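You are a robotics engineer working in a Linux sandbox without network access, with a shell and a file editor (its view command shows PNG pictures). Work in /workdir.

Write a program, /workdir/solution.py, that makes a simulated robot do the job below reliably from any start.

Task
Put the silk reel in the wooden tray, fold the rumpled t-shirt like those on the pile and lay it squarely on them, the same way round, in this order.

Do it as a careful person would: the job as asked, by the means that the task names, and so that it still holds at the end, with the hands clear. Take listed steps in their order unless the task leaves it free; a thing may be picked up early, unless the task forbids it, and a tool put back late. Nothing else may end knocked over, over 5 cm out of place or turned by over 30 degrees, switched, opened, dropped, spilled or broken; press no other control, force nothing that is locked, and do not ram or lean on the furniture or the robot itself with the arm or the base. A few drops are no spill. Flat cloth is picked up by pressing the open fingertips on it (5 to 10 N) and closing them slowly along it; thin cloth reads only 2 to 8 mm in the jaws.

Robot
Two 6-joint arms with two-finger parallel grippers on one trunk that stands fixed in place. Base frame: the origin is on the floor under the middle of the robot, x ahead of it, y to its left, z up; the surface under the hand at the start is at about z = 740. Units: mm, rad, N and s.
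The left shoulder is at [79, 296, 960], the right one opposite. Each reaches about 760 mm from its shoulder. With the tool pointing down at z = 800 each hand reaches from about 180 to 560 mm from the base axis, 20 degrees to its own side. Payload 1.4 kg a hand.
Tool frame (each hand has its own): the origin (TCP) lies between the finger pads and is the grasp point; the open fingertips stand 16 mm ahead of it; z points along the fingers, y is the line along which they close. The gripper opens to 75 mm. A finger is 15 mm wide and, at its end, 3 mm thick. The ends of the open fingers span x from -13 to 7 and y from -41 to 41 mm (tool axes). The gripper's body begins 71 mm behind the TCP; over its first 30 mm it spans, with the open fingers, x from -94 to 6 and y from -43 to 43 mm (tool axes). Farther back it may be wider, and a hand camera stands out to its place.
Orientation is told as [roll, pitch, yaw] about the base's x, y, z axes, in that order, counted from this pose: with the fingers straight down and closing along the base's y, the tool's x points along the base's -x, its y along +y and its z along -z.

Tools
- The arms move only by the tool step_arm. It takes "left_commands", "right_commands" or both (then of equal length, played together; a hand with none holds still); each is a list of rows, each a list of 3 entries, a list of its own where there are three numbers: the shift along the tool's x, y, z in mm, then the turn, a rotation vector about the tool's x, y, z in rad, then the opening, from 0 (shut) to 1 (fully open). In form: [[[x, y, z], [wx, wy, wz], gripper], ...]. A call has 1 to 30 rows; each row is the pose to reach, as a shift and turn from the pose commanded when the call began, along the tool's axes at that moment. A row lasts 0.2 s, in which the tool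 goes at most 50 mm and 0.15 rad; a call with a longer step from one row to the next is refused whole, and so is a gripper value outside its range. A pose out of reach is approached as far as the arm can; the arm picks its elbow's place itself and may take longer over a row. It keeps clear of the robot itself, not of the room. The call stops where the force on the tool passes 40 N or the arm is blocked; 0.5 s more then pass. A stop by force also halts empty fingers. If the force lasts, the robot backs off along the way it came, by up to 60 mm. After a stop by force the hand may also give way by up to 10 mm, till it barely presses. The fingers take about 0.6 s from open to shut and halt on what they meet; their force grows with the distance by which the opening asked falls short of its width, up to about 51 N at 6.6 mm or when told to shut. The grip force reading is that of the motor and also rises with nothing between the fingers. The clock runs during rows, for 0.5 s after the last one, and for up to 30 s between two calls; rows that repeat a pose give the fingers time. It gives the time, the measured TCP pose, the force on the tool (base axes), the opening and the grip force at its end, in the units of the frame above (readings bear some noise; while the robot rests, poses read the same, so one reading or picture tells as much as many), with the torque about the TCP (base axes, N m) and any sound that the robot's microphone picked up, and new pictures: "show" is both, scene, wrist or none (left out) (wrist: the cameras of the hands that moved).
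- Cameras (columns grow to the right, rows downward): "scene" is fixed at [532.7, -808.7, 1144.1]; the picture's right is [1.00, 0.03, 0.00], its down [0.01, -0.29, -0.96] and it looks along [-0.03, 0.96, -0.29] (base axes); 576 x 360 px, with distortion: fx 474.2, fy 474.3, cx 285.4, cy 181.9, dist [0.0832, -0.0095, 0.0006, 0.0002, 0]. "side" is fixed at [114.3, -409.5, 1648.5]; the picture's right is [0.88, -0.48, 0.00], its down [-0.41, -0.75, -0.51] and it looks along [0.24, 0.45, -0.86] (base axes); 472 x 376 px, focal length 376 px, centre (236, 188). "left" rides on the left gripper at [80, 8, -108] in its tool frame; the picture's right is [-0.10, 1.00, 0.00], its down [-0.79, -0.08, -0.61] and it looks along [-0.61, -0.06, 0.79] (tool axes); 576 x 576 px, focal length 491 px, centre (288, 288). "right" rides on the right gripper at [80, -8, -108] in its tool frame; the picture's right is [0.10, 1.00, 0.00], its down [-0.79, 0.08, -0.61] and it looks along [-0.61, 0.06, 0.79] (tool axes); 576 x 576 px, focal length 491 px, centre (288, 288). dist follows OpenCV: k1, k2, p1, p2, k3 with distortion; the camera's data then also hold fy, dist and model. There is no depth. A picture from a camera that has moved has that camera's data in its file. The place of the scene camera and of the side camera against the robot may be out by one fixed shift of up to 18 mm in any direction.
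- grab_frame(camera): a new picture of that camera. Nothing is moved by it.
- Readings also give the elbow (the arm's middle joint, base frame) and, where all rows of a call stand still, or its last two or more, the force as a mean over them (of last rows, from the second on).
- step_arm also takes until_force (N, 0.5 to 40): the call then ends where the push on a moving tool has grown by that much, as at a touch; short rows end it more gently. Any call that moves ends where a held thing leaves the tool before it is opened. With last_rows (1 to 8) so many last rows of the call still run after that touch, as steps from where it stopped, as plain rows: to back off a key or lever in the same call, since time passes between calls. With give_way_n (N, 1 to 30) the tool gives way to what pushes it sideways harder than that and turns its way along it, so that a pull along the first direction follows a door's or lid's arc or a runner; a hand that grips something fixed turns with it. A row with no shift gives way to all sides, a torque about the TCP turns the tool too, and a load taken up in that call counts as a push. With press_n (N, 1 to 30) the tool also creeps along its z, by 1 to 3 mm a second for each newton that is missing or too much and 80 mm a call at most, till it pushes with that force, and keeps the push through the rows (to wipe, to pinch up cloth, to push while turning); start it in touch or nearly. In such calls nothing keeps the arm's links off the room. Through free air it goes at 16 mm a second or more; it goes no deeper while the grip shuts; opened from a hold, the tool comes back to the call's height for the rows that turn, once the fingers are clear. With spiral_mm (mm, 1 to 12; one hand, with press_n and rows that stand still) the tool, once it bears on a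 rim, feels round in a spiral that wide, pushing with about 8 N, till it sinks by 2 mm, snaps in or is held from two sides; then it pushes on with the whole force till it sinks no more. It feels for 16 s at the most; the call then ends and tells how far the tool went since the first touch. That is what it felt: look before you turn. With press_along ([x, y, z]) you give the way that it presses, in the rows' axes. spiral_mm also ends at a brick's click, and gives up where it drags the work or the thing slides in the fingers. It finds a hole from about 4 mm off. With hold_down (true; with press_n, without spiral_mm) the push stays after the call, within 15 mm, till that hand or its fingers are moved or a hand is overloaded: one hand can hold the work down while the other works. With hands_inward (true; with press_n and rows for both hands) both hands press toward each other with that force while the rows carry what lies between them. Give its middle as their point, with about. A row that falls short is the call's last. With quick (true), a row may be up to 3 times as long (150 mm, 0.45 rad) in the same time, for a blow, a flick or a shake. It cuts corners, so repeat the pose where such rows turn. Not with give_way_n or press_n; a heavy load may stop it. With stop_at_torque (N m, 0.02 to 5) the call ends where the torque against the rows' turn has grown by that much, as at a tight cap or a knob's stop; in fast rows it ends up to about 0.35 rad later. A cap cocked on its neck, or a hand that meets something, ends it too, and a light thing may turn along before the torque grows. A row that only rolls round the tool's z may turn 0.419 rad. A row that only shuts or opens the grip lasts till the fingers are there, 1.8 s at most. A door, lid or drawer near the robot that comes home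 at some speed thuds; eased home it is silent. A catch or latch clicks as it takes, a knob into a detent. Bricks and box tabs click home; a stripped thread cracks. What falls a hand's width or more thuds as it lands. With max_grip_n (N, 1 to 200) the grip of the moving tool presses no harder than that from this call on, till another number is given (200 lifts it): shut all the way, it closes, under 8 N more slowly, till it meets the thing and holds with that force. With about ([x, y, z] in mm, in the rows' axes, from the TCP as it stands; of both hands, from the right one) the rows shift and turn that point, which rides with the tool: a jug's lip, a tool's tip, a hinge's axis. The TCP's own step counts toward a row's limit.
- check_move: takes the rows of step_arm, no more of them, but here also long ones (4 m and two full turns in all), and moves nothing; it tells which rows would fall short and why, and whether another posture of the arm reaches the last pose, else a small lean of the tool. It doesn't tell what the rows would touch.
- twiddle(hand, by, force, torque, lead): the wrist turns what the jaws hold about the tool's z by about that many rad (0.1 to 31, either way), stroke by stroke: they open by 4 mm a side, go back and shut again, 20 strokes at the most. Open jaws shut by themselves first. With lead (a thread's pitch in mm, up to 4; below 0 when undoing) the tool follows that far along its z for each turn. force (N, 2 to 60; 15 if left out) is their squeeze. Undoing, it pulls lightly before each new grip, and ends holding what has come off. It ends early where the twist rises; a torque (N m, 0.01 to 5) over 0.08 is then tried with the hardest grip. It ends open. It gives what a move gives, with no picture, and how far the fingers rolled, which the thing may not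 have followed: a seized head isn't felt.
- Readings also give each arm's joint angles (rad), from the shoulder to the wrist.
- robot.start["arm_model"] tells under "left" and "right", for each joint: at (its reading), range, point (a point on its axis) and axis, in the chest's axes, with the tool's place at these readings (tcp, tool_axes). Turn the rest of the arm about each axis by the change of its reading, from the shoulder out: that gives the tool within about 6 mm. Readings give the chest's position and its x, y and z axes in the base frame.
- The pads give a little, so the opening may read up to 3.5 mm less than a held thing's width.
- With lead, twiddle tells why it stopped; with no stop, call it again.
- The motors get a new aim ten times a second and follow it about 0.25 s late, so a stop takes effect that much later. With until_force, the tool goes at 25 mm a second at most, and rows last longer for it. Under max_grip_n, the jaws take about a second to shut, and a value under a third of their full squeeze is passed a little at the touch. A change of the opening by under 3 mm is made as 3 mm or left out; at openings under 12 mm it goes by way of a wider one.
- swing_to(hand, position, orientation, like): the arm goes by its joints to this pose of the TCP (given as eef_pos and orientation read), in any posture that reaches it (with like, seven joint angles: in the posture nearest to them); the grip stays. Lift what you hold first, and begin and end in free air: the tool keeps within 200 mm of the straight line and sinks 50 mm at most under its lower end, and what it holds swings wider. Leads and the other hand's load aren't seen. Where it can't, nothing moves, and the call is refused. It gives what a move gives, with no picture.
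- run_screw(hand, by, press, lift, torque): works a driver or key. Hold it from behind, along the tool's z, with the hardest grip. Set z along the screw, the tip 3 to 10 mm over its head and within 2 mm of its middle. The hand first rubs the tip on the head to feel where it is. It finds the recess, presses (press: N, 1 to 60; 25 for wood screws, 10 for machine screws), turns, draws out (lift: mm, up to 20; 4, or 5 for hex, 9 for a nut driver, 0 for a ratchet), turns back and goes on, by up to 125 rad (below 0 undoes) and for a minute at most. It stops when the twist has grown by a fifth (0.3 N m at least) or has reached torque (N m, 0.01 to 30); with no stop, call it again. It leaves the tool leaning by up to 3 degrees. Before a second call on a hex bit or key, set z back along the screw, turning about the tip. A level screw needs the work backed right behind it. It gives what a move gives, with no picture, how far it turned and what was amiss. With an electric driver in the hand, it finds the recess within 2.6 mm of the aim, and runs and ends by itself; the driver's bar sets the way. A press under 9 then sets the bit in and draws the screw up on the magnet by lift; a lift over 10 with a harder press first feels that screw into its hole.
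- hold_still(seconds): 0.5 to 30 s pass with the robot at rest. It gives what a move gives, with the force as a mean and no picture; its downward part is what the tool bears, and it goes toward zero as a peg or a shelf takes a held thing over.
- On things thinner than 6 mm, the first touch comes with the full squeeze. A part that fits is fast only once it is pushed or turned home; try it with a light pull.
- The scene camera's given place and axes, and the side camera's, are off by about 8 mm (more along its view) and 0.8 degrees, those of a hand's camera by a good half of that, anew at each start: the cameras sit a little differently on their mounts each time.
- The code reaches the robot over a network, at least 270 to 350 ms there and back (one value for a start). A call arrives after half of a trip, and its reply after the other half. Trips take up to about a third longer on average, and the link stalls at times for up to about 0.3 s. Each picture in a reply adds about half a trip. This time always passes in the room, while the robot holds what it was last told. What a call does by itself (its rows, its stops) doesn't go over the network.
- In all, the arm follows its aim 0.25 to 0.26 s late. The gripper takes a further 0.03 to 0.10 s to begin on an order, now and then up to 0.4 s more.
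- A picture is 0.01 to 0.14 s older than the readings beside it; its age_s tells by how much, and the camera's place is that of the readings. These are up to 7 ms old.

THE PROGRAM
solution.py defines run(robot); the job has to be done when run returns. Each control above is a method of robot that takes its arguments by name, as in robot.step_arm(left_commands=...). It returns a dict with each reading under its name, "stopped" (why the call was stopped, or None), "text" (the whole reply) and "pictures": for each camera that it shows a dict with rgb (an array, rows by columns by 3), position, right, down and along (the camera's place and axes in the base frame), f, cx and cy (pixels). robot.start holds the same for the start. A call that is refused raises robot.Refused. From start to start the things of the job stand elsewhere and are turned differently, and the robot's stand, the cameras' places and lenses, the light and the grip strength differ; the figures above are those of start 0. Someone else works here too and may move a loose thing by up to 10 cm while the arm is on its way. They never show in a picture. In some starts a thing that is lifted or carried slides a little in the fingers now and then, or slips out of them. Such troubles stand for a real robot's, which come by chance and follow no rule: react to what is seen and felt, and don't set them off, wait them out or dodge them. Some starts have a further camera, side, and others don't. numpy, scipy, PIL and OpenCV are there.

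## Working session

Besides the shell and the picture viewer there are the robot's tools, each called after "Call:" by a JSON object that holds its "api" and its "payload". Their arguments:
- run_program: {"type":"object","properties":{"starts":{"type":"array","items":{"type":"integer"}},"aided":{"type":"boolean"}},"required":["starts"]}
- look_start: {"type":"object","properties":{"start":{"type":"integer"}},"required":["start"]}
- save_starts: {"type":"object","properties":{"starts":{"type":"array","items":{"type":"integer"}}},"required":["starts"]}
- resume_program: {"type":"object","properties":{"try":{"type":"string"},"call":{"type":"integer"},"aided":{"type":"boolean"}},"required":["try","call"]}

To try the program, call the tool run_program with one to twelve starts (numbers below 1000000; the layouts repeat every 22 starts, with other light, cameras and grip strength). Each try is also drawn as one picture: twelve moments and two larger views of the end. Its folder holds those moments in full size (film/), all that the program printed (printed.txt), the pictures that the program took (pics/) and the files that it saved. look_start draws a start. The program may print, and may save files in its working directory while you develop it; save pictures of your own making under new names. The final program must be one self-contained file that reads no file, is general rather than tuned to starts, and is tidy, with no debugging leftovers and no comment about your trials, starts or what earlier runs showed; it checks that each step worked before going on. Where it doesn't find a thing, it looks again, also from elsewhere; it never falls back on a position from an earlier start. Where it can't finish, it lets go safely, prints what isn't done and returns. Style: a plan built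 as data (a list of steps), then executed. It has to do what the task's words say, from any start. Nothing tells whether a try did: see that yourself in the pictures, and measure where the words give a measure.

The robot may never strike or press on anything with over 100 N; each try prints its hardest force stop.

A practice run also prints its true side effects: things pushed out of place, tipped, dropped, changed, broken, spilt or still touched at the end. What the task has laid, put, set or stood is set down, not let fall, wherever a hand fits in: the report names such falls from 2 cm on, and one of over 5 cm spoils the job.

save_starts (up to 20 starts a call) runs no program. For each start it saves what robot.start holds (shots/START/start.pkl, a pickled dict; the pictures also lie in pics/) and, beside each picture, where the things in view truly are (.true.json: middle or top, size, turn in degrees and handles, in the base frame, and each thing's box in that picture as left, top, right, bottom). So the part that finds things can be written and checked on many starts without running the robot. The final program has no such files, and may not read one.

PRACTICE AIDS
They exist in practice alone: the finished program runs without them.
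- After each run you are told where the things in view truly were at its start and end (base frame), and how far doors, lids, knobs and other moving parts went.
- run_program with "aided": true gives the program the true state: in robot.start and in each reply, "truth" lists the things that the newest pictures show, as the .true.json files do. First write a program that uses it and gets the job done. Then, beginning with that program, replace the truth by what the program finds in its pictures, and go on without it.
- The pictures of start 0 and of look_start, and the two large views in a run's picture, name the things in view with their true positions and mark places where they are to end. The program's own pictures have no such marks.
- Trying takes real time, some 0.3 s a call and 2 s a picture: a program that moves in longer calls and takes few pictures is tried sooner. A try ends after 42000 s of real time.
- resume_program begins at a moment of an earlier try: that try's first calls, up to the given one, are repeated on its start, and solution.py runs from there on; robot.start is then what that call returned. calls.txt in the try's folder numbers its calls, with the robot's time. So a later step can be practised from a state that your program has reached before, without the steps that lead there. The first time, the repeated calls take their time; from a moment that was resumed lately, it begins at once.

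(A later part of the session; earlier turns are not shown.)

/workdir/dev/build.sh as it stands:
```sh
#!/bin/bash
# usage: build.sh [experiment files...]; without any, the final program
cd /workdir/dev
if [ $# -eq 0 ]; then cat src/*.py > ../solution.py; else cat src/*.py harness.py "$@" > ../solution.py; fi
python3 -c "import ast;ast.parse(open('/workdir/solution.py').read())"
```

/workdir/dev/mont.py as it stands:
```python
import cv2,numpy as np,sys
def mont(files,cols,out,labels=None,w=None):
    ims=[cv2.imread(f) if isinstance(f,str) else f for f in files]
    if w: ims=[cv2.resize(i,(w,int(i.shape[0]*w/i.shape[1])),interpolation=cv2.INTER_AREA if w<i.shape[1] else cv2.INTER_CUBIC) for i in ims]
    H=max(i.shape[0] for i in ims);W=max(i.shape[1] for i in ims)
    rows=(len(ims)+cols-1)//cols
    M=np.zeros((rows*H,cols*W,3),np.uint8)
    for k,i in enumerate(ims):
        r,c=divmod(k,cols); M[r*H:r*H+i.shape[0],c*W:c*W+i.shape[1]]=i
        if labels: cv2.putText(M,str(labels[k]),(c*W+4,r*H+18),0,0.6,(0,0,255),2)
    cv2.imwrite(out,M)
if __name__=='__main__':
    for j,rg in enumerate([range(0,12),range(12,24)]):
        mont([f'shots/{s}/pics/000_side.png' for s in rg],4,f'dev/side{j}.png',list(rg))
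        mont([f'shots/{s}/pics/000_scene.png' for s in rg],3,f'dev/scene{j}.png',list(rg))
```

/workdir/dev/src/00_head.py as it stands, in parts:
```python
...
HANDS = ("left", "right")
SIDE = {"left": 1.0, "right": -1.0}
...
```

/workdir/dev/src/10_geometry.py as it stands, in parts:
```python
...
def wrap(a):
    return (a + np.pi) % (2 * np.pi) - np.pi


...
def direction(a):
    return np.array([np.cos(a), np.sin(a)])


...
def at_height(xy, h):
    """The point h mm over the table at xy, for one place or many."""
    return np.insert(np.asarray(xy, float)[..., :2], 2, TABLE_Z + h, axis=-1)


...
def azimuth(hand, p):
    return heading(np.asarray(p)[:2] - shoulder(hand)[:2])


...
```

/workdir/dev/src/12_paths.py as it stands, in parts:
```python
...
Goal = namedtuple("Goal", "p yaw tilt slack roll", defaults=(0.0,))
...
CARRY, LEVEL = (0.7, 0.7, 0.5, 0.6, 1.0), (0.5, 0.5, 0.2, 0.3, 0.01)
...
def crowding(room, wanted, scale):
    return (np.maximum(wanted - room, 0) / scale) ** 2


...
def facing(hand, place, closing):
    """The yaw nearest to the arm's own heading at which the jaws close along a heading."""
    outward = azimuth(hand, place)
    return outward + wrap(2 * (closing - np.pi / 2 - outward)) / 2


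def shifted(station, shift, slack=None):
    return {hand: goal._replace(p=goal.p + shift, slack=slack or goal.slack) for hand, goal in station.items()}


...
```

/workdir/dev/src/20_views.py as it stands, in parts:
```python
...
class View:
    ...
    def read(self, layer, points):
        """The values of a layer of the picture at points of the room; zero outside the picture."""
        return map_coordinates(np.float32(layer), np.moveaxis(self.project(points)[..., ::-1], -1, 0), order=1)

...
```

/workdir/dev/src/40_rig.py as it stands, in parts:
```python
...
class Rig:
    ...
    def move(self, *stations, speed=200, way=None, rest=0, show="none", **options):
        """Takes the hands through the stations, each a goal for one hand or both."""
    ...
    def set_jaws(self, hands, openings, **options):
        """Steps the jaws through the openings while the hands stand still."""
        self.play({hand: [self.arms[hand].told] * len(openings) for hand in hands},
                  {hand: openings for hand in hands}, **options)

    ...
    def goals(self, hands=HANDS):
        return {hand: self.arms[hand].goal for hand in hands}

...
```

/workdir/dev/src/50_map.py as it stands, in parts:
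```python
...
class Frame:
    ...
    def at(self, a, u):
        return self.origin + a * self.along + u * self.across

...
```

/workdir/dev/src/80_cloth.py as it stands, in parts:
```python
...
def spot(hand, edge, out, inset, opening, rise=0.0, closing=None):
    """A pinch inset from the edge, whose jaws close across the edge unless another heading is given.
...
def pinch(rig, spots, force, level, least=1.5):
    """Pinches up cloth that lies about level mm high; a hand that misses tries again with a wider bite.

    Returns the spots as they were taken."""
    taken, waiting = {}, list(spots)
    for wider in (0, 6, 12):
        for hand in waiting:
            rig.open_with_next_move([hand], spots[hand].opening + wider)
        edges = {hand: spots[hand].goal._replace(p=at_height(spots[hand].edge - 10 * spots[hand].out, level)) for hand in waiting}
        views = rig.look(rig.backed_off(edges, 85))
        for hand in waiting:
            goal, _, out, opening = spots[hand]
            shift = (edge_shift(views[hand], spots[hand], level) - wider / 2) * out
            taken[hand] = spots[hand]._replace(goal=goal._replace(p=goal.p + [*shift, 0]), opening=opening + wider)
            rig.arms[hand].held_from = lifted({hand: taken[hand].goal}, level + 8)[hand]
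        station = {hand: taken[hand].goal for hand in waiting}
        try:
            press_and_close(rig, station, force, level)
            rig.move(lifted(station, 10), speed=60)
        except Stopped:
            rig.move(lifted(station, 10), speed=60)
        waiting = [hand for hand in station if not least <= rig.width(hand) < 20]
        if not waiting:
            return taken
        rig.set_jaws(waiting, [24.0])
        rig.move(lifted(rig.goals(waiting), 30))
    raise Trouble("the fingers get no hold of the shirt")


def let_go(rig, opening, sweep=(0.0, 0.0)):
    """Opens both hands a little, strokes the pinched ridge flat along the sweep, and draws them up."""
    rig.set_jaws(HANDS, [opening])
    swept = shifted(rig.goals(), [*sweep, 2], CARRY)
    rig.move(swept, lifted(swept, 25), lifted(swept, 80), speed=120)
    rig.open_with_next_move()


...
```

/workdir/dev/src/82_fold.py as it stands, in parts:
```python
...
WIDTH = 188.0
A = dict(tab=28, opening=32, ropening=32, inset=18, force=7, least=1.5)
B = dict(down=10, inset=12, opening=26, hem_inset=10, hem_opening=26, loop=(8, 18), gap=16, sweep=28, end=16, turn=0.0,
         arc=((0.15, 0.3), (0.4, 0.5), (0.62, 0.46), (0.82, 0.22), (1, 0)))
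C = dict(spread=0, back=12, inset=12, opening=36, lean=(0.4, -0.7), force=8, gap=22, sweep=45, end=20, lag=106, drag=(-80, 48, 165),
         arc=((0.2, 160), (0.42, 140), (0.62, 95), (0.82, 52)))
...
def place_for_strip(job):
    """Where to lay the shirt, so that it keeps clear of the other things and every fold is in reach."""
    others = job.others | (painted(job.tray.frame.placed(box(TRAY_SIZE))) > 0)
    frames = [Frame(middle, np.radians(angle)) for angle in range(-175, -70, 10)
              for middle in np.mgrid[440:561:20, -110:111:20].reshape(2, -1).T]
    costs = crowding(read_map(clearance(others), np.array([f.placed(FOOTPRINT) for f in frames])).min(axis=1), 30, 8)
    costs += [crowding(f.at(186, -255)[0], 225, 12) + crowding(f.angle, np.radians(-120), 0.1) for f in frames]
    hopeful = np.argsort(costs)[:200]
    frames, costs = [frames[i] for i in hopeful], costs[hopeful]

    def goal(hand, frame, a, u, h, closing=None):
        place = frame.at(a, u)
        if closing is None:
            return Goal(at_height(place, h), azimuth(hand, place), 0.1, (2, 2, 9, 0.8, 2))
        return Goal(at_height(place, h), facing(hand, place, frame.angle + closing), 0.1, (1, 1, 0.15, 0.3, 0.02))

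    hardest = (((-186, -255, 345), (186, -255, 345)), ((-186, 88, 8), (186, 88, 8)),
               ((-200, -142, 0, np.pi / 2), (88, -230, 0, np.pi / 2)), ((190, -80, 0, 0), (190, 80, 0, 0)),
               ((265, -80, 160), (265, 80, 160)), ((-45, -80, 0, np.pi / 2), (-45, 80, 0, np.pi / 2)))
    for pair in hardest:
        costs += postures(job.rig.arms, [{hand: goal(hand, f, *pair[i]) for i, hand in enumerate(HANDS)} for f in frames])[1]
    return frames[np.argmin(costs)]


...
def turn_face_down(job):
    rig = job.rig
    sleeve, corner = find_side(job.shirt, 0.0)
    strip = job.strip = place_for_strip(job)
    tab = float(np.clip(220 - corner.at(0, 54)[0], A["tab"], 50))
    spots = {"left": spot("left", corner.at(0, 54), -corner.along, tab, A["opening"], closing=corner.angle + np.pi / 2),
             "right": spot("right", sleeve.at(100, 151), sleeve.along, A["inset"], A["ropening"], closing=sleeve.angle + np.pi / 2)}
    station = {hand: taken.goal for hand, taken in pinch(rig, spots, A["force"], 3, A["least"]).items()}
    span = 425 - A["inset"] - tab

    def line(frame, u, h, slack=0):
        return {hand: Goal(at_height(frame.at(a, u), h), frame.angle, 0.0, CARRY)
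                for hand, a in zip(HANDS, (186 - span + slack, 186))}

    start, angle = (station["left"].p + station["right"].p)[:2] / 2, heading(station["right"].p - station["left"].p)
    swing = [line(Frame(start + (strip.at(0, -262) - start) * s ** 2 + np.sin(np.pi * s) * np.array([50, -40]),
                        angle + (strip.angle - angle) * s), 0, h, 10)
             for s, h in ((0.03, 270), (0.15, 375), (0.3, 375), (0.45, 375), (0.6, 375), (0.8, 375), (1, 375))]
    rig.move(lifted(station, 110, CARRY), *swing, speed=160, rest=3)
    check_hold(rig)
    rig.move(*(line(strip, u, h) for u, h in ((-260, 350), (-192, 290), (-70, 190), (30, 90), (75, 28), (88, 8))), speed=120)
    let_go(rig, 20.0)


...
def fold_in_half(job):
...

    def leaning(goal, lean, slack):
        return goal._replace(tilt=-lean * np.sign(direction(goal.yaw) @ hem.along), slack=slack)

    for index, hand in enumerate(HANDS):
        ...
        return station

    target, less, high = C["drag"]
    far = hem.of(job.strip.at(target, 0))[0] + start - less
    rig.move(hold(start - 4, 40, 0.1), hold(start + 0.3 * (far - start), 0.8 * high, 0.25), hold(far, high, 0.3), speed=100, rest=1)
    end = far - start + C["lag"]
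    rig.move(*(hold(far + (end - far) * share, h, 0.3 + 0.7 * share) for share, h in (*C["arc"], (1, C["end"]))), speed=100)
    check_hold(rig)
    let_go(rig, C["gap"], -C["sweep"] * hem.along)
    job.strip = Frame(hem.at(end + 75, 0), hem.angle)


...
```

View /workdir/dev/t.png

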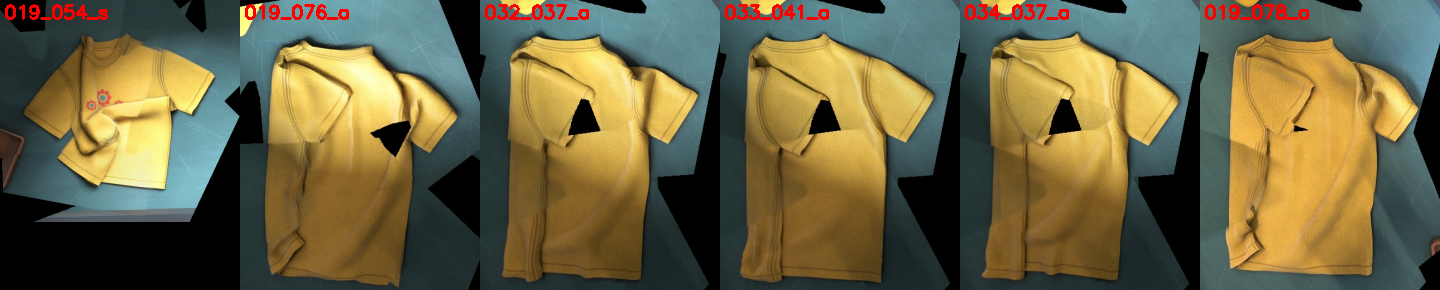

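```bash
cd /workdir/dev && cp -r src old/src3 && python3 - <<'E'
import re
p='src/82_fold.py'; s=open(p).read()
s=s.replace('A = dict(tab=28, opening=32, ropening=32, inset=18, force=7, least=1.5)','A = dict(tab=28, opening=32, ropening=42, inset=9, force=9, least=1.5, drag=25)')
s=s.replace('C = dict(spread=0, back=12, inset=12, opening=36, lean=(0.4, -0.7), force=8, gap=22, sweep=45, end=20,','C = dict(spread=0, back=18, inset=12, opening=36, lean=(0.2, -0.7), force=8, gap=40, sweep=15, outward=10, end=28,')
s=s.replace('''    costs += [crowding(f.at(186, -255)[0], 225, 12) + crowding(f.angle, np.radians(-120), 0.1) for f in frames]''','''    costs += [crowding(f.at(186, -255 - A["drag"])[0], 225, 12) for f in frames]''')
s=s.replace('''    def goal(hand, frame, a, u, h, closing=None):
        place = frame.at(a, u)
        if closing is None:
            return Goal(at_height(place, h), azimuth(hand, place), 0.1, (2, 2, 9, 0.8, 2))
        return Goal(at_height(place, h), facing(hand, place, frame.angle + closing), 0.1, (1, 1, 0.15, 0.3, 0.02))

    hardest = (((-186, -255, 345), (186, -255, 345)), ((-186, 88, 8), (186, 88, 8)),
               ((-200, -142, 0, np.pi / 2), (88, -230, 0, np.pi / 2)), ((190, -80, 0, 0), (190, 80, 0, 0)),
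               ((265, -80, 160), (265, 80, 160)), ((-45, -80, 0, np.pi / 2), (-45, 80, 0, np.pi / 2)))
''','''    def goal(hand, frame, a, u, h, tilt=None):
        place = frame.at(a, u)
        if tilt is None:
            return Goal(at_height(place, h), azimuth(hand, place), 0.1, (2, 2, 9, 0.8, 2))
        return Goal(at_height(place, h), frame.angle + np.pi, tilt, (1, 1, 0.15, 0.3, 0.02 + h / 50))

    near = -255 - A["drag"]
    hardest = (((-186, near, 345), (186, near, 345)), ((-186, 88, 8), (186, 88, 8)),
               ((-200, -142, 0, 0.1), (88, -230, 0, 0.1)), ((190, -80, 0, 0.2), (190, 80, 0, 0.2)),
               ((265, -80, 160, -0.1), (265, 80, 160, -0.1)), ((-22, -80, 25, -0.5), (-22, 80, 25, -0.5)))
''')
s=s.replace('''strip.at(0, -262) - start''','''strip.at(0, -262 - A["drag"]) - start''')
s=s.replace('''    rig.move(*(line(strip, u, h) for u, h in ((-260, 350), (-192, 290), (-70, 190), (30, 90), (75, 28), (88, 8))), speed=120)''','''    d = A["drag"]
    rig.move(*(line(strip, u, h) for u, h in ((-260 - d, 350), (-192 - d * A.get("late", 1), 290), (-70 - d * A.get("later", 0.5), 190), (30, 90), (75, 28), (88, 8))), speed=120)''')
s=s.replace('''    def leaning(goal, lean, slack):
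        return goal._replace(tilt=-lean * np.sign(direction(goal.yaw) @ hem.along), slack=slack)
''','''    def leaning(goal, lean, slack):
        return goal._replace(yaw=wrap(hem.angle + np.pi), tilt=lean, slack=slack)
''')
s=s.replace('''    let_go(rig, C["gap"], -C["sweep"] * hem.along)''','''    let_go(rig, C["gap"], -C["sweep"] * hem.along, -C["outward"] * hem.across)''')
open(p,'w').write(s)
p='src/80_cloth.py'; s=open(p).read()
s=s.replace('''def let_go(rig, opening, sweep=(0.0, 0.0)):
    """Opens both hands a little, strokes the pinched ridge flat along the sweep, and draws them up."""
    rig.set_jaws(HANDS, [opening])
    swept = shifted(rig.goals(), [*sweep, 2], CARRY)
''','''def let_go(rig, opening, sweep=np.zeros(2), apart=np.zeros(2)):
    """Opens both hands a little, strokes the pinched ridge flat along the sweep, and draws them up."""
    rig.set_jaws(HANDS, [opening])
    swept = {hand: goal._replace(p=goal.p + [*(sweep + SIDE[hand] * apart), 2], slack=CARRY) for hand, goal in rig.goals().items()}
''')
s=s.replace('''p=at_height(spots[hand].edge - 10 * spots[hand].out, level))''','''p=at_height((spots[hand].edge + spots[hand].goal.p[:2]) / 2, level))''')
open(p,'w').write(s)
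E
grep -n "facing" src/*.py; cat lg.sh lr.sh; cat mm.py rr.py; ./lg.sh 019_start1 'pinch|place|down' 160; ./lr.sh 32 34 'pinch|place|down|seen|update' 
```

```text
src/10_geometry.py:72:    """Fingers down, the camera facing along yaw, then the fingertips swung out that way by tilt."""
src/12_paths.py:145:def facing(hand, place, closing):
src/70_reel.py:45:    yaw = facing(hand, start, reel.frame.angle + np.pi / 2) if reel.lying else azimuth(hand, start)
src/80_cloth.py:14:    yaw = facing(hand, place, heading(out) if closing is None else closing)
#!/bin/bash
# lg.sh RUN pattern [width]
for d in $(ls -d /workdir/runs/$1_start* | sort -V); do echo "== ${d##*start}"; grep -v '^#' $d/log.txt | grep -E "$2" | sed 's/  */ /g' | cut -c1-${3:-150}; done
#!/bin/bash
# lr.sh first last pattern [width]
for n in $(seq $1 $2); do ./lg.sh $(printf %03d $n) "$3" ${4:-135} | sed "s/TRUE.*//; s/^== /== $n\//"; done
import sys,glob,os
sys.path.insert(0,'/workdir/dev')
from mont import mont
# usage: mm.py RUN pattern cols width [out]
run,pat,cols,w=sys.argv[1],sys.argv[2],int(sys.argv[3]),int(sys.argv[4])
files=[];labels=[]
for d in sorted(glob.glob('/workdir/runs/%s_start*'%run),key=lambda d:int(d.split('start')[1])):
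    for p in pat.split(','):
        for f in sorted(glob.glob(d+'/'+p)):
            files.append(f);labels.append(d.split('start')[1]+' '+os.path.basename(f)[2:-4])
mont(files,cols,sys.argv[5] if len(sys.argv)>5 else '/workdir/dev/t.png',labels,w)
print(len(files))
# rr.py first last 'globs' cols width : montage over a range of runs
import sys,glob,os
from mont import mont
a,b,pat,cols,w=int(sys.argv[1]),int(sys.argv[2]),sys.argv[3],int(sys.argv[4]),int(sys.argv[5])
files=[];labels=[]
for n in range(a,b+1):
    for d in sorted(glob.glob('/workdir/runs/%03d_start*'%n),key=lambda d:int(d.split('start')[1])):
        for p in pat.split(','):
            for f in sorted(glob.glob(d+'/'+p)):
                files.append(f);labels.append('%d/%s %s'%(n,d.split('start')[1],os.path.basename(f)[2:-4]))
mont(files,cols,'/workdir/dev/t.png',labels,w);print(len(files))
== 32/1
019_start1 R A.update(inset=9,ropening=44,force=10) 
 place -125 [520,110]
 pinch l+0 r+2 l off[-1,1,-1] ang[27,-14,0] w1.2 r off[-3,6,0] ang[43,37,1] w2.0
 pinch l+2 l off[0,3,-1] ang[25,-14,0] w3.8
 down l off[-3,-8,1] ang[-117,-6,26] w3.4 r off[6,8,3] ang[-80,1,1] w1.8
 seen 4 area 109 a -246..194 [-139,106] [-149,101] [-203,102] [-145,98] 
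== 33/1
019_start1 R A.update(inset=6,ropening=56,force=10) 
 place -125 [520,110]
 pinch l+0 r+2 l off[-2,2,-1] ang[26,-14,0] w0.0 r off[-3,6,0] ang[44,37,2] w2.8
 pinch l-2 l off[-1,1,-1] ang[25,-13,0] w3.6
 down l off[-4,-10,0] ang[-117,-6,27] w3.4 r off[9,10,5] ang[-80,0,2] w2.4
 seen 4 area 112 a -248..198 [-139,110] [-146,106] [-199,108] [-152,101] 
== 34/1
019_start1 R A.update(inset=9,ropening=40,force=14) 
 place -125 [520,110]
 pinch l+0 r+4 l off[-2,2,-1] ang[26,-14,1] w1.2 r off[-4,5,-2] ang[44,37,1] w2.8
 pinch l+2 l off[2,2,-1] ang[25,-14,0] w3.2
 down l off[-4,-8,0] ang[-117,-6,26] w2.8 r off[6,8,3] ang[-80,1,1] w2.4
 seen 4 area 107 a -242..197 [-134,98] [-148,94] [-210,98] [-164,97] ls: cannot access '/workdir/runs/019_start1_start*': No such file or directory
```

```bash
cd /workdir/dev && python3 - <<'E'
p='src/82_fold.py'; s=open(p).read()
s=s.replace('''    spots = {"left": spot("left", corner.at(0, 54), -corner.along, tab, A["opening"], closing=corner.angle + np.pi / 2),''','''    askew = np.clip((290 - corner.at(tab, 54)[0]) / 200, 0, 0.4)       # the wrist needs room in front of the trunk
    spots = {"left": spot("left", corner.at(0, 54), -corner.along, tab, A["opening"], closing=corner.angle + np.pi / 2 - askew),''')
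open(p,'w').write(s)
E
cat > x1_plans.txt <<'E'
E
sed -i 's/^PLANS = .*/PLANS = {None: ("SRABCD", "SNAPS={\\"D\\"}")}/' x1.py; ./build.sh x1.py; for s in 0 1 9 13 19; do (timeout 900 python3 fake.py $s > /tmp/dry$s.txt 2>&1 &) ; done; sleep 150; for s in 0 1 9 13 19; do echo == $s; grep -E 'place|SAYS|FAILED|Error|JUMP' /tmp/dry_start$s/log.txt | cut -c1-150; tail -2 /tmp/dry$s.txt; done; nproc
```

```text
== 0
  place -165 [480,10]
== 1
  place -125 [560,110]
   JUMP 0.91 [0, 1, 5] 4
== 9
  place -155 [500,-10]
== 13
  place -135 [540,-10]
== 19
  place -155 [520,90]
2
```

Call:
{"api": "run_program", "payload": {"starts": [0,1,2,3,5,9,11,13,15,17,19,20], "aided": true}}

```text
start 0: the program ran to its end; ended at 165 s after 102 calls; force stops 0; side effects: none; picture: runs/054_start0/film.png
truly, at the start (base frame, mm): silk reel middle [666.0, -145.0, 761.0], turned -50.0 degrees; wooden tray top [285.0, 405.0, 744.0], turned -107.0 degrees; rumpled t-shirt middle [372.0, 119.0, 748.0], its own corners (two of the hem, then the upper outer ends) [[300.0, 270.0, 742.0], [173.0, 49.0, 742.0], [415.0, -121.0, 743.0], [429.0, 317.0, 741.0]], the middle of its top edge [547.0, 110.0, 742.0], 67% lying open; folded yellow t-shirt middle [338.0, -267.0, 771.0], turned -89.0 degrees; folded yellow t-shirt middle [349.0, -274.0, 750.0], turned -91.0 degrees; neck disc middle [319.0, -555.0, 744.0], turned -90.0 degrees; wooden tray middle [285.0, 405.0, 750.0], turned -107.0 degrees
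truly, at the end (base frame, mm): silk reel middle [288.0, 413.0, 766.0], turned 58.0 degrees; wooden tray top [285.0, 405.0, 744.0], turned -107.0 degrees; rumpled t-shirt middle [372.0, 119.0, 748.0], its own corners (two of the hem, then the upper outer ends) [[300.0, 270.0, 742.0], [173.0, 49.0, 742.0], [415.0, -121.0, 743.0], [429.0, 317.0, 741.0]], the middle of its top edge [547.0, 110.0, 742.0], 67% lying open; folded yellow t-shirt middle [338.0, -267.0, 771.0], turned -89.0 degrees; folded yellow t-shirt middle [349.0, -274.0, 750.0], turned -91.0 degrees; wooden tray middle [285.0, 405.0, 750.0], turned -107.0 degrees; neck disc middle [319.0, -555.0, 744.0], turned -90.0 degrees

start 1: the program ran to its end; ended at 127 s after 69 calls; force stops 0; side effects: none; picture: runs/054_start1/film.png
truly, at the start (base frame, mm): silk reel middle [574.0, -149.0, 761.0], turned 67.0 degrees; wooden tray top [288.0, 479.0, 744.0], turned -112.0 degrees; rumpled t-shirt middle [382.0, 200.0, 748.0], its own corners (two of the hem, then the upper outer ends) [[281.0, 334.0, 742.0], [202.0, 91.0, 742.0], [473.0, -26.0, 743.0], [398.0, 406.0, 741.0]], the middle of its top edge [555.0, 227.0, 742.0], 67% lying open; folded yellow t-shirt middle [338.0, -217.0, 771.0], turned -89.0 degrees; neck disc middle [319.0, -505.0, 744.0], turned -90.0 degrees; folded yellow t-shirt middle [349.0, -224.0, 750.0], turned -91.0 degrees; wooden tray middle [288.0, 479.0, 750.0], turned -112.0 degrees
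truly, at the end (base frame, mm): silk reel middle [574.0, -149.0, 761.0], turned 67.0 degrees; wooden tray top [288.0, 479.0, 744.0], turned -112.0 degrees; rumpled t-shirt middle [382.0, 200.0, 748.0], its own corners (two of the hem, then the upper outer ends) [[281.0, 334.0, 742.0], [202.0, 91.0, 742.0], [473.0, -26.0, 743.0], [398.0, 406.0, 741.0]], the middle of its top edge [555.0, 227.0, 742.0], 67% lying open; folded yellow t-shirt middle [338.0, -217.0, 771.0], turned -89.0 degrees; folded yellow t-shirt middle [349.0, -224.0, 750.0], turned -91.0 degrees; neck disc middle [319.0, -505.0, 744.0], turned -90.0 degrees; form slice middle [418.0, -622.0, 753.0], turned -97.0 degrees

start 2: the program ran to its end; ended at 303 s after 173 calls; force stops 0; side effects: none; picture: runs/054_start2/film.png
truly, at the start (base frame, mm): silk reel middle [514.0, -280.0, 761.0], turned -87.0 degrees; wooden tray top [375.0, 512.0, 744.0], turned -126.0 degrees; rumpled t-shirt middle [383.0, 158.0, 748.0], its own corners (two of the hem, then the upper outer ends) [[304.0, 306.0, 742.0], [188.0, 79.0, 742.0], [438.0, -79.0, 743.0], [431.0, 359.0, 741.0]], the middle of its top edge [559.0, 158.0, 742.0], 67% lying open; folded yellow t-shirt middle [338.0, -267.0, 771.0], turned -89.0 degrees; folded yellow t-shirt middle [349.0, -274.0, 750.0], turned -91.0 degrees; neck disc middle [319.0, -555.0, 744.0], turned -90.0 degrees; wooden tray middle [375.0, 512.0, 750.0], turned -126.0 degrees
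truly, at the end (base frame, mm): silk reel middle [375.0, 509.0, 766.0], turned 3.0 degrees; wooden tray top [375.0, 512.0, 744.0], turned -126.0 degrees; rumpled t-shirt middle [324.0, -280.0, 798.0], its own corners (two of the hem, then the upper outer ends) [[427.0, -233.0, 791.0], [391.0, -330.0, 787.0], [281.0, -304.0, 789.0], [299.0, -224.0, 791.0]], the middle of its top edge [371.0, -281.0, 807.0], 25% lying open; folded yellow t-shirt middle [338.0, -267.0, 771.0], turned -89.0 degrees; wooden tray middle [375.0, 512.0, 750.0], turned -126.0 degrees; folded yellow t-shirt middle [349.0, -274.0, 750.0], turned -91.0 degrees

start 3: the program ran to its end; ended at 474 s after 290 calls; force stops 0; side effects: none; picture: runs/054_start3/film.png
truly, at the start (base frame, mm): silk reel middle [546.0, -187.0, 761.0], turned -90.0 degrees; wooden tray top [260.0, 352.0, 744.0], turned -127.0 degrees; rumpled t-shirt middle [408.0, 34.0, 748.0], its own corners (two of the hem, then the upper outer ends) [[295.0, 159.0, 742.0], [238.0, -90.0, 742.0], [519.0, -182.0, 743.0], [405.0, 241.0, 741.0]], the middle of its top edge [578.0, 77.0, 742.0], 67% lying open; folded yellow t-shirt middle [338.0, -367.0, 771.0], turned -89.0 degrees; folded yellow t-shirt middle [349.0, -374.0, 750.0], turned -91.0 degrees; wooden tray middle [260.0, 352.0, 750.0], turned -127.0 degrees
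truly, at the end (base frame, mm): silk reel middle [252.0, 340.0, 761.0], turned 85.0 degrees; wooden tray top [259.0, 358.0, 744.0], turned -127.0 degrees; rumpled t-shirt middle [408.0, 34.0, 748.0], its own corners (two of the hem, then the upper outer ends) [[295.0, 159.0, 742.0], [238.0, -90.0, 742.0], [519.0, -182.0, 743.0], [405.0, 241.0, 741.0]], the middle of its top edge [578.0, 77.0, 742.0], 67% lying open; folded yellow t-shirt middle [338.0, -367.0, 771.0], turned -89.0 degrees; folded yellow t-shirt middle [349.0, -374.0, 750.0], turned -91.0 degrees; wooden tray middle [259.0, 358.0, 750.0], turned -127.0 degrees

start 5: the program ran to its end; ended at 332 s after 181 calls; force stops 0; side effects: none; picture: runs/054_start5/film.png
truly, at the start (base frame, mm): silk reel middle [602.0, -231.0, 761.0], turned 72.0 degrees; rumpled t-shirt middle [392.0, 162.0, 748.0], its own corners (two of the hem, then the upper outer ends) [[314.0, 311.0, 742.0], [197.0, 83.0, 742.0], [446.0, -75.0, 743.0], [441.0, 363.0, 741.0]], the middle of its top edge [568.0, 161.0, 742.0], 67% lying open; folded yellow t-shirt middle [338.0, -267.0, 771.0], turned -89.0 degrees; folded yellow t-shirt middle [349.0, -274.0, 750.0], turned -91.0 degrees; neck disc middle [319.0, -555.0, 744.0], turned -90.0 degrees; wooden tray middle [353.0, 463.0, 750.0], turned -72.0 degrees
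truly, at the end (base frame, mm): silk reel middle [357.0, 465.0, 766.0], turned 163.0 degrees; wooden tray top [353.0, 463.0, 744.0], turned -72.0 degrees; rumpled t-shirt middle [558.0, 43.0, 754.0], its own corners (two of the hem, then the upper outer ends) [[586.0, 151.0, 751.0], [639.0, 57.0, 745.0], [544.0, 91.0, 752.0], [534.0, 29.0, 745.0]], the middle of its top edge [564.0, 57.0, 771.0], 29% lying open; folded yellow t-shirt middle [338.0, -267.0, 771.0], turned -89.0 degrees; wooden tray middle [353.0, 463.0, 750.0], turned -72.0 degrees; folded yellow t-shirt middle [349.0, -274.0, 750.0], turned -91.0 degrees; neck disc middle [319.0, -555.0, 744.0], turned -90.0 degrees

start 9: the program ran to its end; ended at 327 s after 172 calls; force stops 0; side effects: none; picture: runs/054_start9/film.png
truly, at the start (base frame, mm): silk reel middle [542.0, -431.0, 761.0], turned -139.0 degrees; wooden tray top [340.0, 280.0, 744.0], turned -100.0 degrees; rumpled t-shirt middle [365.0, -30.0, 748.0], its own corners (two of the hem, then the upper outer ends) [[290.0, 121.0, 742.0], [167.0, -103.0, 742.0], [412.0, -268.0, 743.0], [418.0, 170.0, 741.0]], the middle of its top edge [540.0, -35.0, 742.0], 67% lying open; folded yellow t-shirt middle [338.0, -417.0, 771.0], turned -89.0 degrees; folded yellow t-shirt middle [349.0, -424.0, 750.0], turned -91.0 degrees; wooden tray middle [340.0, 280.0, 750.0], turned -100.0 degrees; shoulder piece middle [222.0, -705.0, 753.0], turned -77.0 degrees; neck disc middle [319.0, -705.0, 744.0], turned -90.0 degrees
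truly, at the end (base frame, mm): silk reel middle [336.0, 288.0, 766.0], turned -41.0 degrees; wooden tray top [340.0, 280.0, 744.0], turned -100.0 degrees; rumpled t-shirt middle [323.0, -430.0, 798.0], its own corners (two of the hem, then the upper outer ends) [[442.0, -354.0, 788.0], [357.0, -470.0, 794.0], [282.0, -414.0, 792.0], [328.0, -424.0, 786.0]], the middle of its top edge [349.0, -445.0, 821.0], 27% lying open; wooden tray middle [340.0, 280.0, 750.0], turned -100.0 degrees; folded yellow t-shirt middle [338.0, -417.0, 771.0], turned -89.0 degrees; folded yellow t-shirt middle [349.0, -424.0, 750.0], turned -91.0 degrees; neck disc middle [319.0, -705.0, 744.0], turned -90.0 degrees

start 11: the program ran to its end; ended at 296 s after 162 calls; force stops 0; side effects: none; picture: runs/054_start11/film.png
truly, at the start (base frame, mm): silk reel middle [650.0, 27.0, 761.0], turned -135.0 degrees; wooden tray top [365.0, 481.0, 744.0], turned -117.0 degrees; rumpled t-shirt middle [396.0, 198.0, 748.0], its own corners (two of the hem, then the upper outer ends) [[297.0, 333.0, 742.0], [215.0, 91.0, 742.0], [484.0, -29.0, 743.0], [415.0, 403.0, 742.0]], the middle of its top edge [570.0, 223.0, 742.0], 67% lying open; folded yellow t-shirt middle [338.0, -217.0, 771.0], turned -89.0 degrees; folded yellow t-shirt middle [349.0, -224.0, 750.0], turned -91.0 degrees; wooden tray middle [365.0, 481.0, 750.0], turned -117.0 degrees; neck disc middle [319.0, -505.0, 744.0], turned -90.0 degrees
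truly, at the end (base frame, mm): silk reel middle [369.0, 489.0, 766.0], turned -78.0 degrees; wooden tray top [365.0, 481.0, 744.0], turned -117.0 degrees; rumpled t-shirt middle [324.0, -223.0, 799.0], its own corners (two of the hem, then the upper outer ends) [[411.0, -144.0, 795.0], [354.0, -266.0, 789.0], [339.0, -208.0, 792.0], [362.0, -203.0, 786.0]], the middle of its top edge [344.0, -254.0, 820.0], 25% lying open; folded yellow t-shirt middle [338.0, -217.0, 771.0], turned -89.0 degrees; wooden tray middle [365.0, 481.0, 750.0], turned -117.0 degrees; folded yellow t-shirt middle [349.0, -224.0, 750.0], turned -91.0 degrees

start 13: the program ran to its end; ended at 322 s after 164 calls; force stops 0; side effects: none; picture: runs/054_start13/film.png
truly, at the start (base frame, mm): silk reel middle [580.0, -335.0, 761.0], turned -115.0 degrees; wooden tray top [361.0, 220.0, 744.0], turned -62.0 degrees; rumpled t-shirt middle [443.0, -45.0, 748.0], its own corners (two of the hem, then the upper outer ends) [[372.0, 107.0, 742.0], [244.0, -115.0, 742.0], [485.0, -285.0, 743.0], [501.0, 153.0, 741.0]], the middle of its top edge [618.0, -55.0, 742.0], 68% lying open; wooden tray middle [361.0, 220.0, 750.0], turned -62.0 degrees; folded yellow t-shirt middle [388.0, -467.0, 771.0], turned -89.0 degrees; folded yellow t-shirt middle [399.0, -474.0, 750.0], turned -91.0 degrees
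truly, at the end (base frame, mm): silk reel middle [364.0, 226.0, 766.0], turned -50.0 degrees; wooden tray top [361.0, 220.0, 744.0], turned -62.0 degrees; rumpled t-shirt middle [343.0, -459.0, 797.0], its own corners (two of the hem, then the upper outer ends) [[486.0, -392.0, 789.0], [447.0, -502.0, 787.0], [315.0, -425.0, 796.0], [407.0, -471.0, 789.0]], the middle of its top edge [304.0, -429.0, 818.0], 28% lying open; folded yellow t-shirt middle [388.0, -467.0, 771.0], turned -89.0 degrees; wooden tray middle [361.0, 220.0, 750.0], turned -62.0 degrees; folded yellow t-shirt middle [399.0, -474.0, 750.0], turned -91.0 degrees

start 15: the program ran to its end; ended at 318 s after 184 calls; force stops 0; side effects: none; picture: runs/054_start15/film.png
truly, at the start (base frame, mm): silk reel middle [532.0, -309.0, 761.0], turned 12.0 degrees; wooden tray top [266.0, 271.0, 744.0], turned -117.0 degrees; rumpled t-shirt middle [411.0, 54.0, 748.0], its own corners (two of the hem, then the upper outer ends) [[331.0, 202.0, 742.0], [216.0, -26.0, 742.0], [467.0, -183.0, 743.0], [458.0, 255.0, 741.0]], the middle of its top edge [586.0, 55.0, 742.0], 67% lying open; wooden tray middle [266.0, 271.0, 750.0], turned -117.0 degrees; folded yellow t-shirt middle [338.0, -367.0, 771.0], turned -89.0 degrees; folded yellow t-shirt middle [349.0, -374.0, 750.0], turned -91.0 degrees
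truly, at the end (base frame, mm): silk reel middle [259.0, 269.0, 766.0], turned 39.0 degrees; wooden tray top [266.0, 271.0, 744.0], turned -117.0 degrees; rumpled t-shirt middle [329.0, -371.0, 798.0], its own corners (two of the hem, then the upper outer ends) [[433.0, -317.0, 808.0], [377.0, -417.0, 787.0], [342.0, -334.0, 801.0], [319.0, -365.0, 787.0]], the middle of its top edge [342.0, -377.0, 816.0], 26% lying open; folded yellow t-shirt middle [338.0, -367.0, 771.0], turned -89.0 degrees; wooden tray middle [266.0, 271.0, 750.0], turned -117.0 degrees; folded yellow t-shirt middle [349.0, -374.0, 750.0], turned -91.0 degrees; shoulder piece middle [222.0, -655.0, 753.0], turned -77.0 degrees; neck disc middle [319.0, -655.0, 744.0], turned -90.0 degrees

start 17: the program ran to its end; ended at 369 s after 209 calls; force stops 1, the hardest at 40 N; side effects: none; picture: runs/054_start17/film.png
truly, at the start (base frame, mm): silk reel middle [583.0, -304.0, 761.0], turned -170.0 degrees; wooden tray top [341.0, 375.0, 744.0], turned -100.0 degrees; rumpled t-shirt middle [459.0, 52.0, 748.0], its own corners (two of the hem, then the upper outer ends) [[404.0, 210.0, 742.0], [254.0, 4.0, 742.0], [476.0, -191.0, 743.0], [538.0, 243.0, 741.0]], the middle of its top edge [632.0, 24.0, 742.0], 67% lying open; folded yellow t-shirt middle [388.0, -367.0, 771.0], turned -89.0 degrees; wooden tray middle [341.0, 375.0, 750.0], turned -100.0 degrees; folded yellow t-shirt middle [399.0, -374.0, 750.0], turned -91.0 degrees; shoulder piece middle [272.0, -655.0, 753.0], turned -77.0 degrees; neck disc middle [369.0, -655.0, 744.0], turned -90.0 degrees
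truly, at the end (base frame, mm): silk reel middle [346.0, 374.0, 766.0], turned -86.0 degrees; wooden tray top [341.0, 375.0, 744.0], turned -100.0 degrees; rumpled t-shirt middle [325.0, -295.0, 776.0], its own corners (two of the hem, then the upper outer ends) [[455.0, -319.0, 792.0], [443.0, -409.0, 788.0], [318.0, -224.0, 753.0], [284.0, -247.0, 763.0]], the middle of its top edge [286.0, -244.0, 741.0], 34% lying open; wooden tray middle [341.0, 375.0, 750.0], turned -100.0 degrees; folded yellow t-shirt middle [388.0, -367.0, 771.0], turned -89.0 degrees; folded yellow t-shirt middle [399.0, -374.0, 750.0], turned -91.0 degrees

start 19: the program ran to its end; ended at 343 s after 185 calls; force stops 0; side effects: none; picture: runs/054_start19/film.png
truly, at the start (base frame, mm): silk reel middle [572.0, -228.0, 761.0], turned -115.0 degrees; wooden tray top [401.0, 534.0, 744.0], turned -55.0 degrees; rumpled t-shirt middle [431.0, 155.0, 748.0], its own corners (two of the hem, then the upper outer ends) [[353.0, 304.0, 742.0], [236.0, 77.0, 742.0], [484.0, -82.0, 743.0], [480.0, 356.0, 741.0]], the middle of its top edge [607.0, 154.0, 742.0], 67% lying open; shoulder piece middle [272.0, -505.0, 753.0], turned -77.0 degrees; neck disc middle [369.0, -505.0, 744.0], turned -90.0 degrees; folded yellow t-shirt middle [388.0, -217.0, 771.0], turned -89.0 degrees; folded yellow t-shirt middle [399.0, -224.0, 750.0], turned -91.0 degrees; wooden tray middle [401.0, 534.0, 750.0], turned -55.0 degrees; form slice middle [368.0, -622.0, 753.0], turned -95.0 degrees; form slice middle [468.0, -622.0, 753.0], turned -97.0 degrees
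truly, at the end (base frame, mm): silk reel middle [398.0, 538.0, 766.0], turned -37.0 degrees; wooden tray top [401.0, 534.0, 744.0], turned -55.0 degrees; rumpled t-shirt middle [381.0, -217.0, 795.0], its own corners (two of the hem, then the upper outer ends) [[485.0, -156.0, 795.0], [434.0, -263.0, 789.0], [399.0, -171.0, 794.0], [408.0, -212.0, 790.0]], the middle of its top edge [484.0, -212.0, 796.0], 28% lying open; folded yellow t-shirt middle [393.0, -217.0, 771.0], turned -98.0 degrees; folded yellow t-shirt middle [400.0, -229.0, 750.0], turned -95.0 degrees; wooden tray middle [401.0, 534.0, 750.0], turned -55.0 degrees

start 20: the program ran to its end; ended at 324 s after 179 calls; force stops 0; side effects: none; picture: runs/054_start20/film.png
truly, at the start (base frame, mm): silk reel middle [573.0, -294.0, 761.0], turned 109.0 degrees; wooden tray top [333.0, 214.0, 744.0], turned -97.0 degrees; rumpled t-shirt middle [443.0, -1.0, 748.0], its own corners (two of the hem, then the upper outer ends) [[357.0, 144.0, 742.0], [251.0, -89.0, 742.0], [508.0, -235.0, 743.0], [481.0, 202.0, 741.0]], the middle of its top edge [618.0, 7.0, 742.0], 68% lying open; folded yellow t-shirt middle [388.0, -417.0, 771.0], turned -89.0 degrees; folded yellow t-shirt middle [399.0, -424.0, 750.0], turned -91.0 degrees; wooden tray middle [333.0, 214.0, 750.0], turned -97.0 degrees
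truly, at the end (base frame, mm): silk reel middle [335.0, 221.0, 766.0], turned 172.0 degrees; wooden tray top [333.0, 214.0, 744.0], turned -97.0 degrees; rumpled t-shirt middle [378.0, -428.0, 797.0], its own corners (two of the hem, then the upper outer ends) [[479.0, -367.0, 795.0], [475.0, -453.0, 788.0], [368.0, -419.0, 809.0], [391.0, -402.0, 786.0]], the middle of its top edge [419.0, -421.0, 820.0], 26% lying open; folded yellow t-shirt middle [388.0, -417.0, 771.0], turned -89.0 degrees; wooden tray middle [333.0, 214.0, 750.0], turned -97.0 degrees; folded yellow t-shirt middle [399.0, -424.0, 750.0], turned -91.0 degrees
```

```bash
cd /workdir/dev; ./lg.sh 054 'SAYS|FAILED|Error|JUMP|CHECK|stop|place' 130
```

```text
== 0
63 CHECK left hand would fall short: row 3, 4, 5, 6, 7, 8 (row 3: the arm would meet the robot's body; short by 5.0 mm and 0.07 ra
64 CHECK left hand would fall short: row 4, 5, 6, 7, 8, 9 (row 4: the arm would meet the robot's body; short by 5.0 mm and 0.07 ra
 place -165 [480,10]
79 CHECK left hand would fall short: row 10, 11 (row 10: the arm would meet the other arm; short by 12.0 mm and 0.105 rad; another
80 CHECK left hand would fall short: row 11 (row 11: the arm would meet the other arm; short by 13.0 mm and 0.105 rad; another pos
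81 CHECK left hand would fall short: row 16, 17, 18, 19 (row 16: the arm would meet the robot's body; short by 4.0 mm and 0.035 ra
 SAYS Could not lay the t-shirt face down with one side folded in: the arms find no way.
 place -165 [480,10]
88 CHECK left hand would fall short: row 11, 13 (row 11: the arm would meet the other arm; short by 12.0 mm and 0.105 rad; another
90 step_arm real 2 t 145.6 w 32.0 41.8 stopped in row 10 (left hand): the arm was blocked (arm near the other arm); the commanded 
 SAYS Could not lay the t-shirt face down with one side folded in: stopped in row 10 (left hand): the arm was blocked (arm near th
 place -165 [480,10]
99 CHECK left hand would fall short: row 11, 13 (row 11: the arm would meet the other arm; short by 9.0 mm and 0.07 rad; another p
100 CHECK left hand would fall short: row 10, 11 (row 10: the arm would meet the other arm; short by 7.0 mm and 0.052 rad; another
101 CHECK left hand would fall short: row 18, 19 (row 18: the arm would meet the robot's body; short by 10.0 mm and 0.105 rad; ano
 SAYS Could not lay the t-shirt face down with one side folded in: the arms find no way.
 FAILED
== 1
 SAYS Could not put the silk reel in the tray: the reel is no longer where it was.
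 SAYS Could not put the silk reel in the tray: the reel is no longer where it was.
 SAYS Could not put the silk reel in the tray: the reel is no longer where it was.
 SAYS Could not put the silk reel in the tray: the reel is no longer where it was.
 SAYS Could not put the silk reel in the tray: the reel is no longer where it was.
 FAILED
== 2
 place -125 [560,30]
152 step_arm real 39 t 270.1 w 21.3 22.4 stopped in row 3 (right hand): the held thing left the tool; the commanded pose is now th
== 3
 SAYS Could not put the silk reel in the tray: left hand out of reach, approached as far as the arm can.
51 CHECK left hand would fall short: row 15 (row 15: the arm would meet the robot's body; short by 3.0 mm and 0.017 rad; no clear 
54 CHECK left hand would fall short: row 10 (row 10: the arm would meet the robot's body; short by 6.0 mm and 0.14 rad; no clear p
73 CHECK left hand would fall short: row 14 (row 14: the arm would meet the robot's body; short by 3.0 mm and 0.035 rad; no clear 
76 CHECK left hand would fall short: row 10 (row 10: the arm would meet the robot's body; short by 6.0 mm and 0.122 rad; no clear 
 SAYS Could not put the silk reel in the tray: the silk reel is not to be seen.
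133 CHECK left hand would fall short: row 11 (row 11: the arm would meet the robot's body; short by 4.0 mm and 0.087 rad; no clear
 SAYS Could not put the silk reel in the tray: the silk reel is not to be seen.
190 CHECK left hand would fall short: row 11 (row 11: the arm would meet the robot's body; short by 4.0 mm and 0.087 rad; no clear
 SAYS Could not put the silk reel in the tray: the silk reel is not to be seen.
243 CHECK left hand would fall short: row 11 (row 11: the arm would meet the robot's body; short by 4.0 mm and 0.087 rad; no clear
 SAYS Could not put the silk reel in the tray: the silk reel is not to be seen.
 FAILED
== 5
 place -125 [560,50]
 SAYS Could not lay it on the pile: the edge of the shirt is not where it was.
 SAYS Could not lay it on the pile: the edge of the shirt is not where it was.
 SAYS Could not lay it on the pile: the edge of the shirt is not where it was.
 FAILED
== 9
 SAYS Could not put the silk reel in the tray: the right hand is empty.
 place -125 [560,10]
151 step_arm real 106 t 293.1 w 14.3 15.1 stopped in row 4 (right hand): the held thing left the tool; the commanded pose is now t
== 11
 place -135 [540,110]
== 13
 place -125 [560,10]
79 CHECK right hand would fall short: row 9, 10, 11 (row 9: the arm would meet the other arm; short by 4.0 mm and 0.035 rad; no cl
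== 15
43 CHECK left hand would fall short: row 14 (row 14: the arm would meet the robot's body; short by 12.0 mm and 0.052 rad; no clear
 SAYS Could not put the silk reel in the tray: left hand out of reach, approached as far as the arm can.
52 CHECK left hand would fall short: row 10 (row 10: the arm would meet the robot's body; short by 7.0 mm and 0.07 rad; no clear p
55 CHECK left hand would fall short: row 11 (row 11: the arm would meet the robot's body; short by 3.0 mm and 0.105 rad; no clear 
74 CHECK left hand would fall short: row 6, 7 (row 6: the arm would meet the robot's body; short by 7.0 mm and 0.052 rad; no clear
77 CHECK left hand would fall short: row 11 (row 11: the arm would meet the robot's body; short by 4.0 mm and 0.105 rad; no clear 
 place -145 [540,30]
== 17
 place -165 [480,10]
116 CHECK right hand would fall short: row 7 (row 7: the arm would meet the other arm; short by 4.0 mm and 0.017 rad; no clear pos
118 step_arm real 13 t 198.8 w 1.8 32.4 stopped in row 5 (right hand): the force on the tool passed its limit at 40 N (the reading
 SAYS Could not fold in its other side: stopped in row 5 (right hand): the force on the tool passed its limit at 40 N (the reading
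== 19
 SAYS Could not put the silk reel in the tray: the right hand is empty.
 place -155 [520,90]
== 20
 place -135 [540,-10]
```

```bash
cd /workdir/dev && python3 mm.py 054 'o_*_a.jpg' 8 200
```

```text
10
```

View /workdir/dev/t.png

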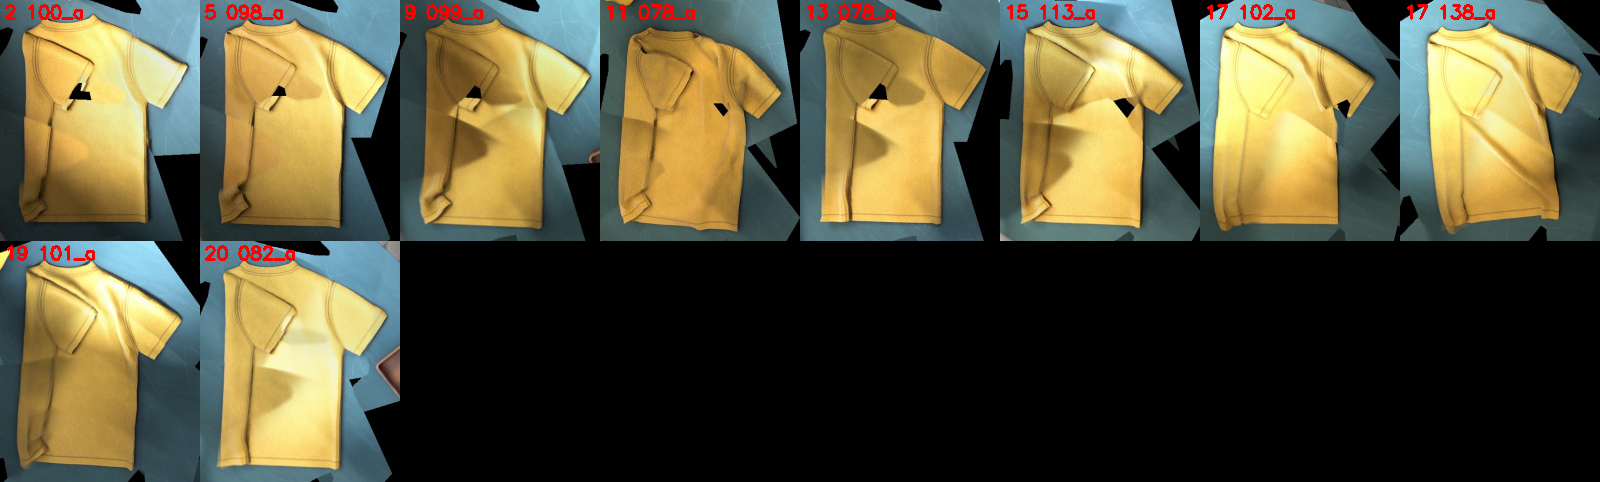

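```bash
cd /workdir/dev && python3 mm.py 054 'o_*_b.jpg' 10 160 t2.png; python3 mm.py 054 'o_*_c.jpg,o_999_end.jpg' 8 200; python3 -c "
from PIL import Image
a=Image.open('t2.png');b=Image.open('t.png');c=Image.new('RGB',(max(a.width,b.width),a.height+b.height));c.paste(a,(0,0));c.paste(b,(0,a.height));c.save('t.png')"
```

```text
9
20
```

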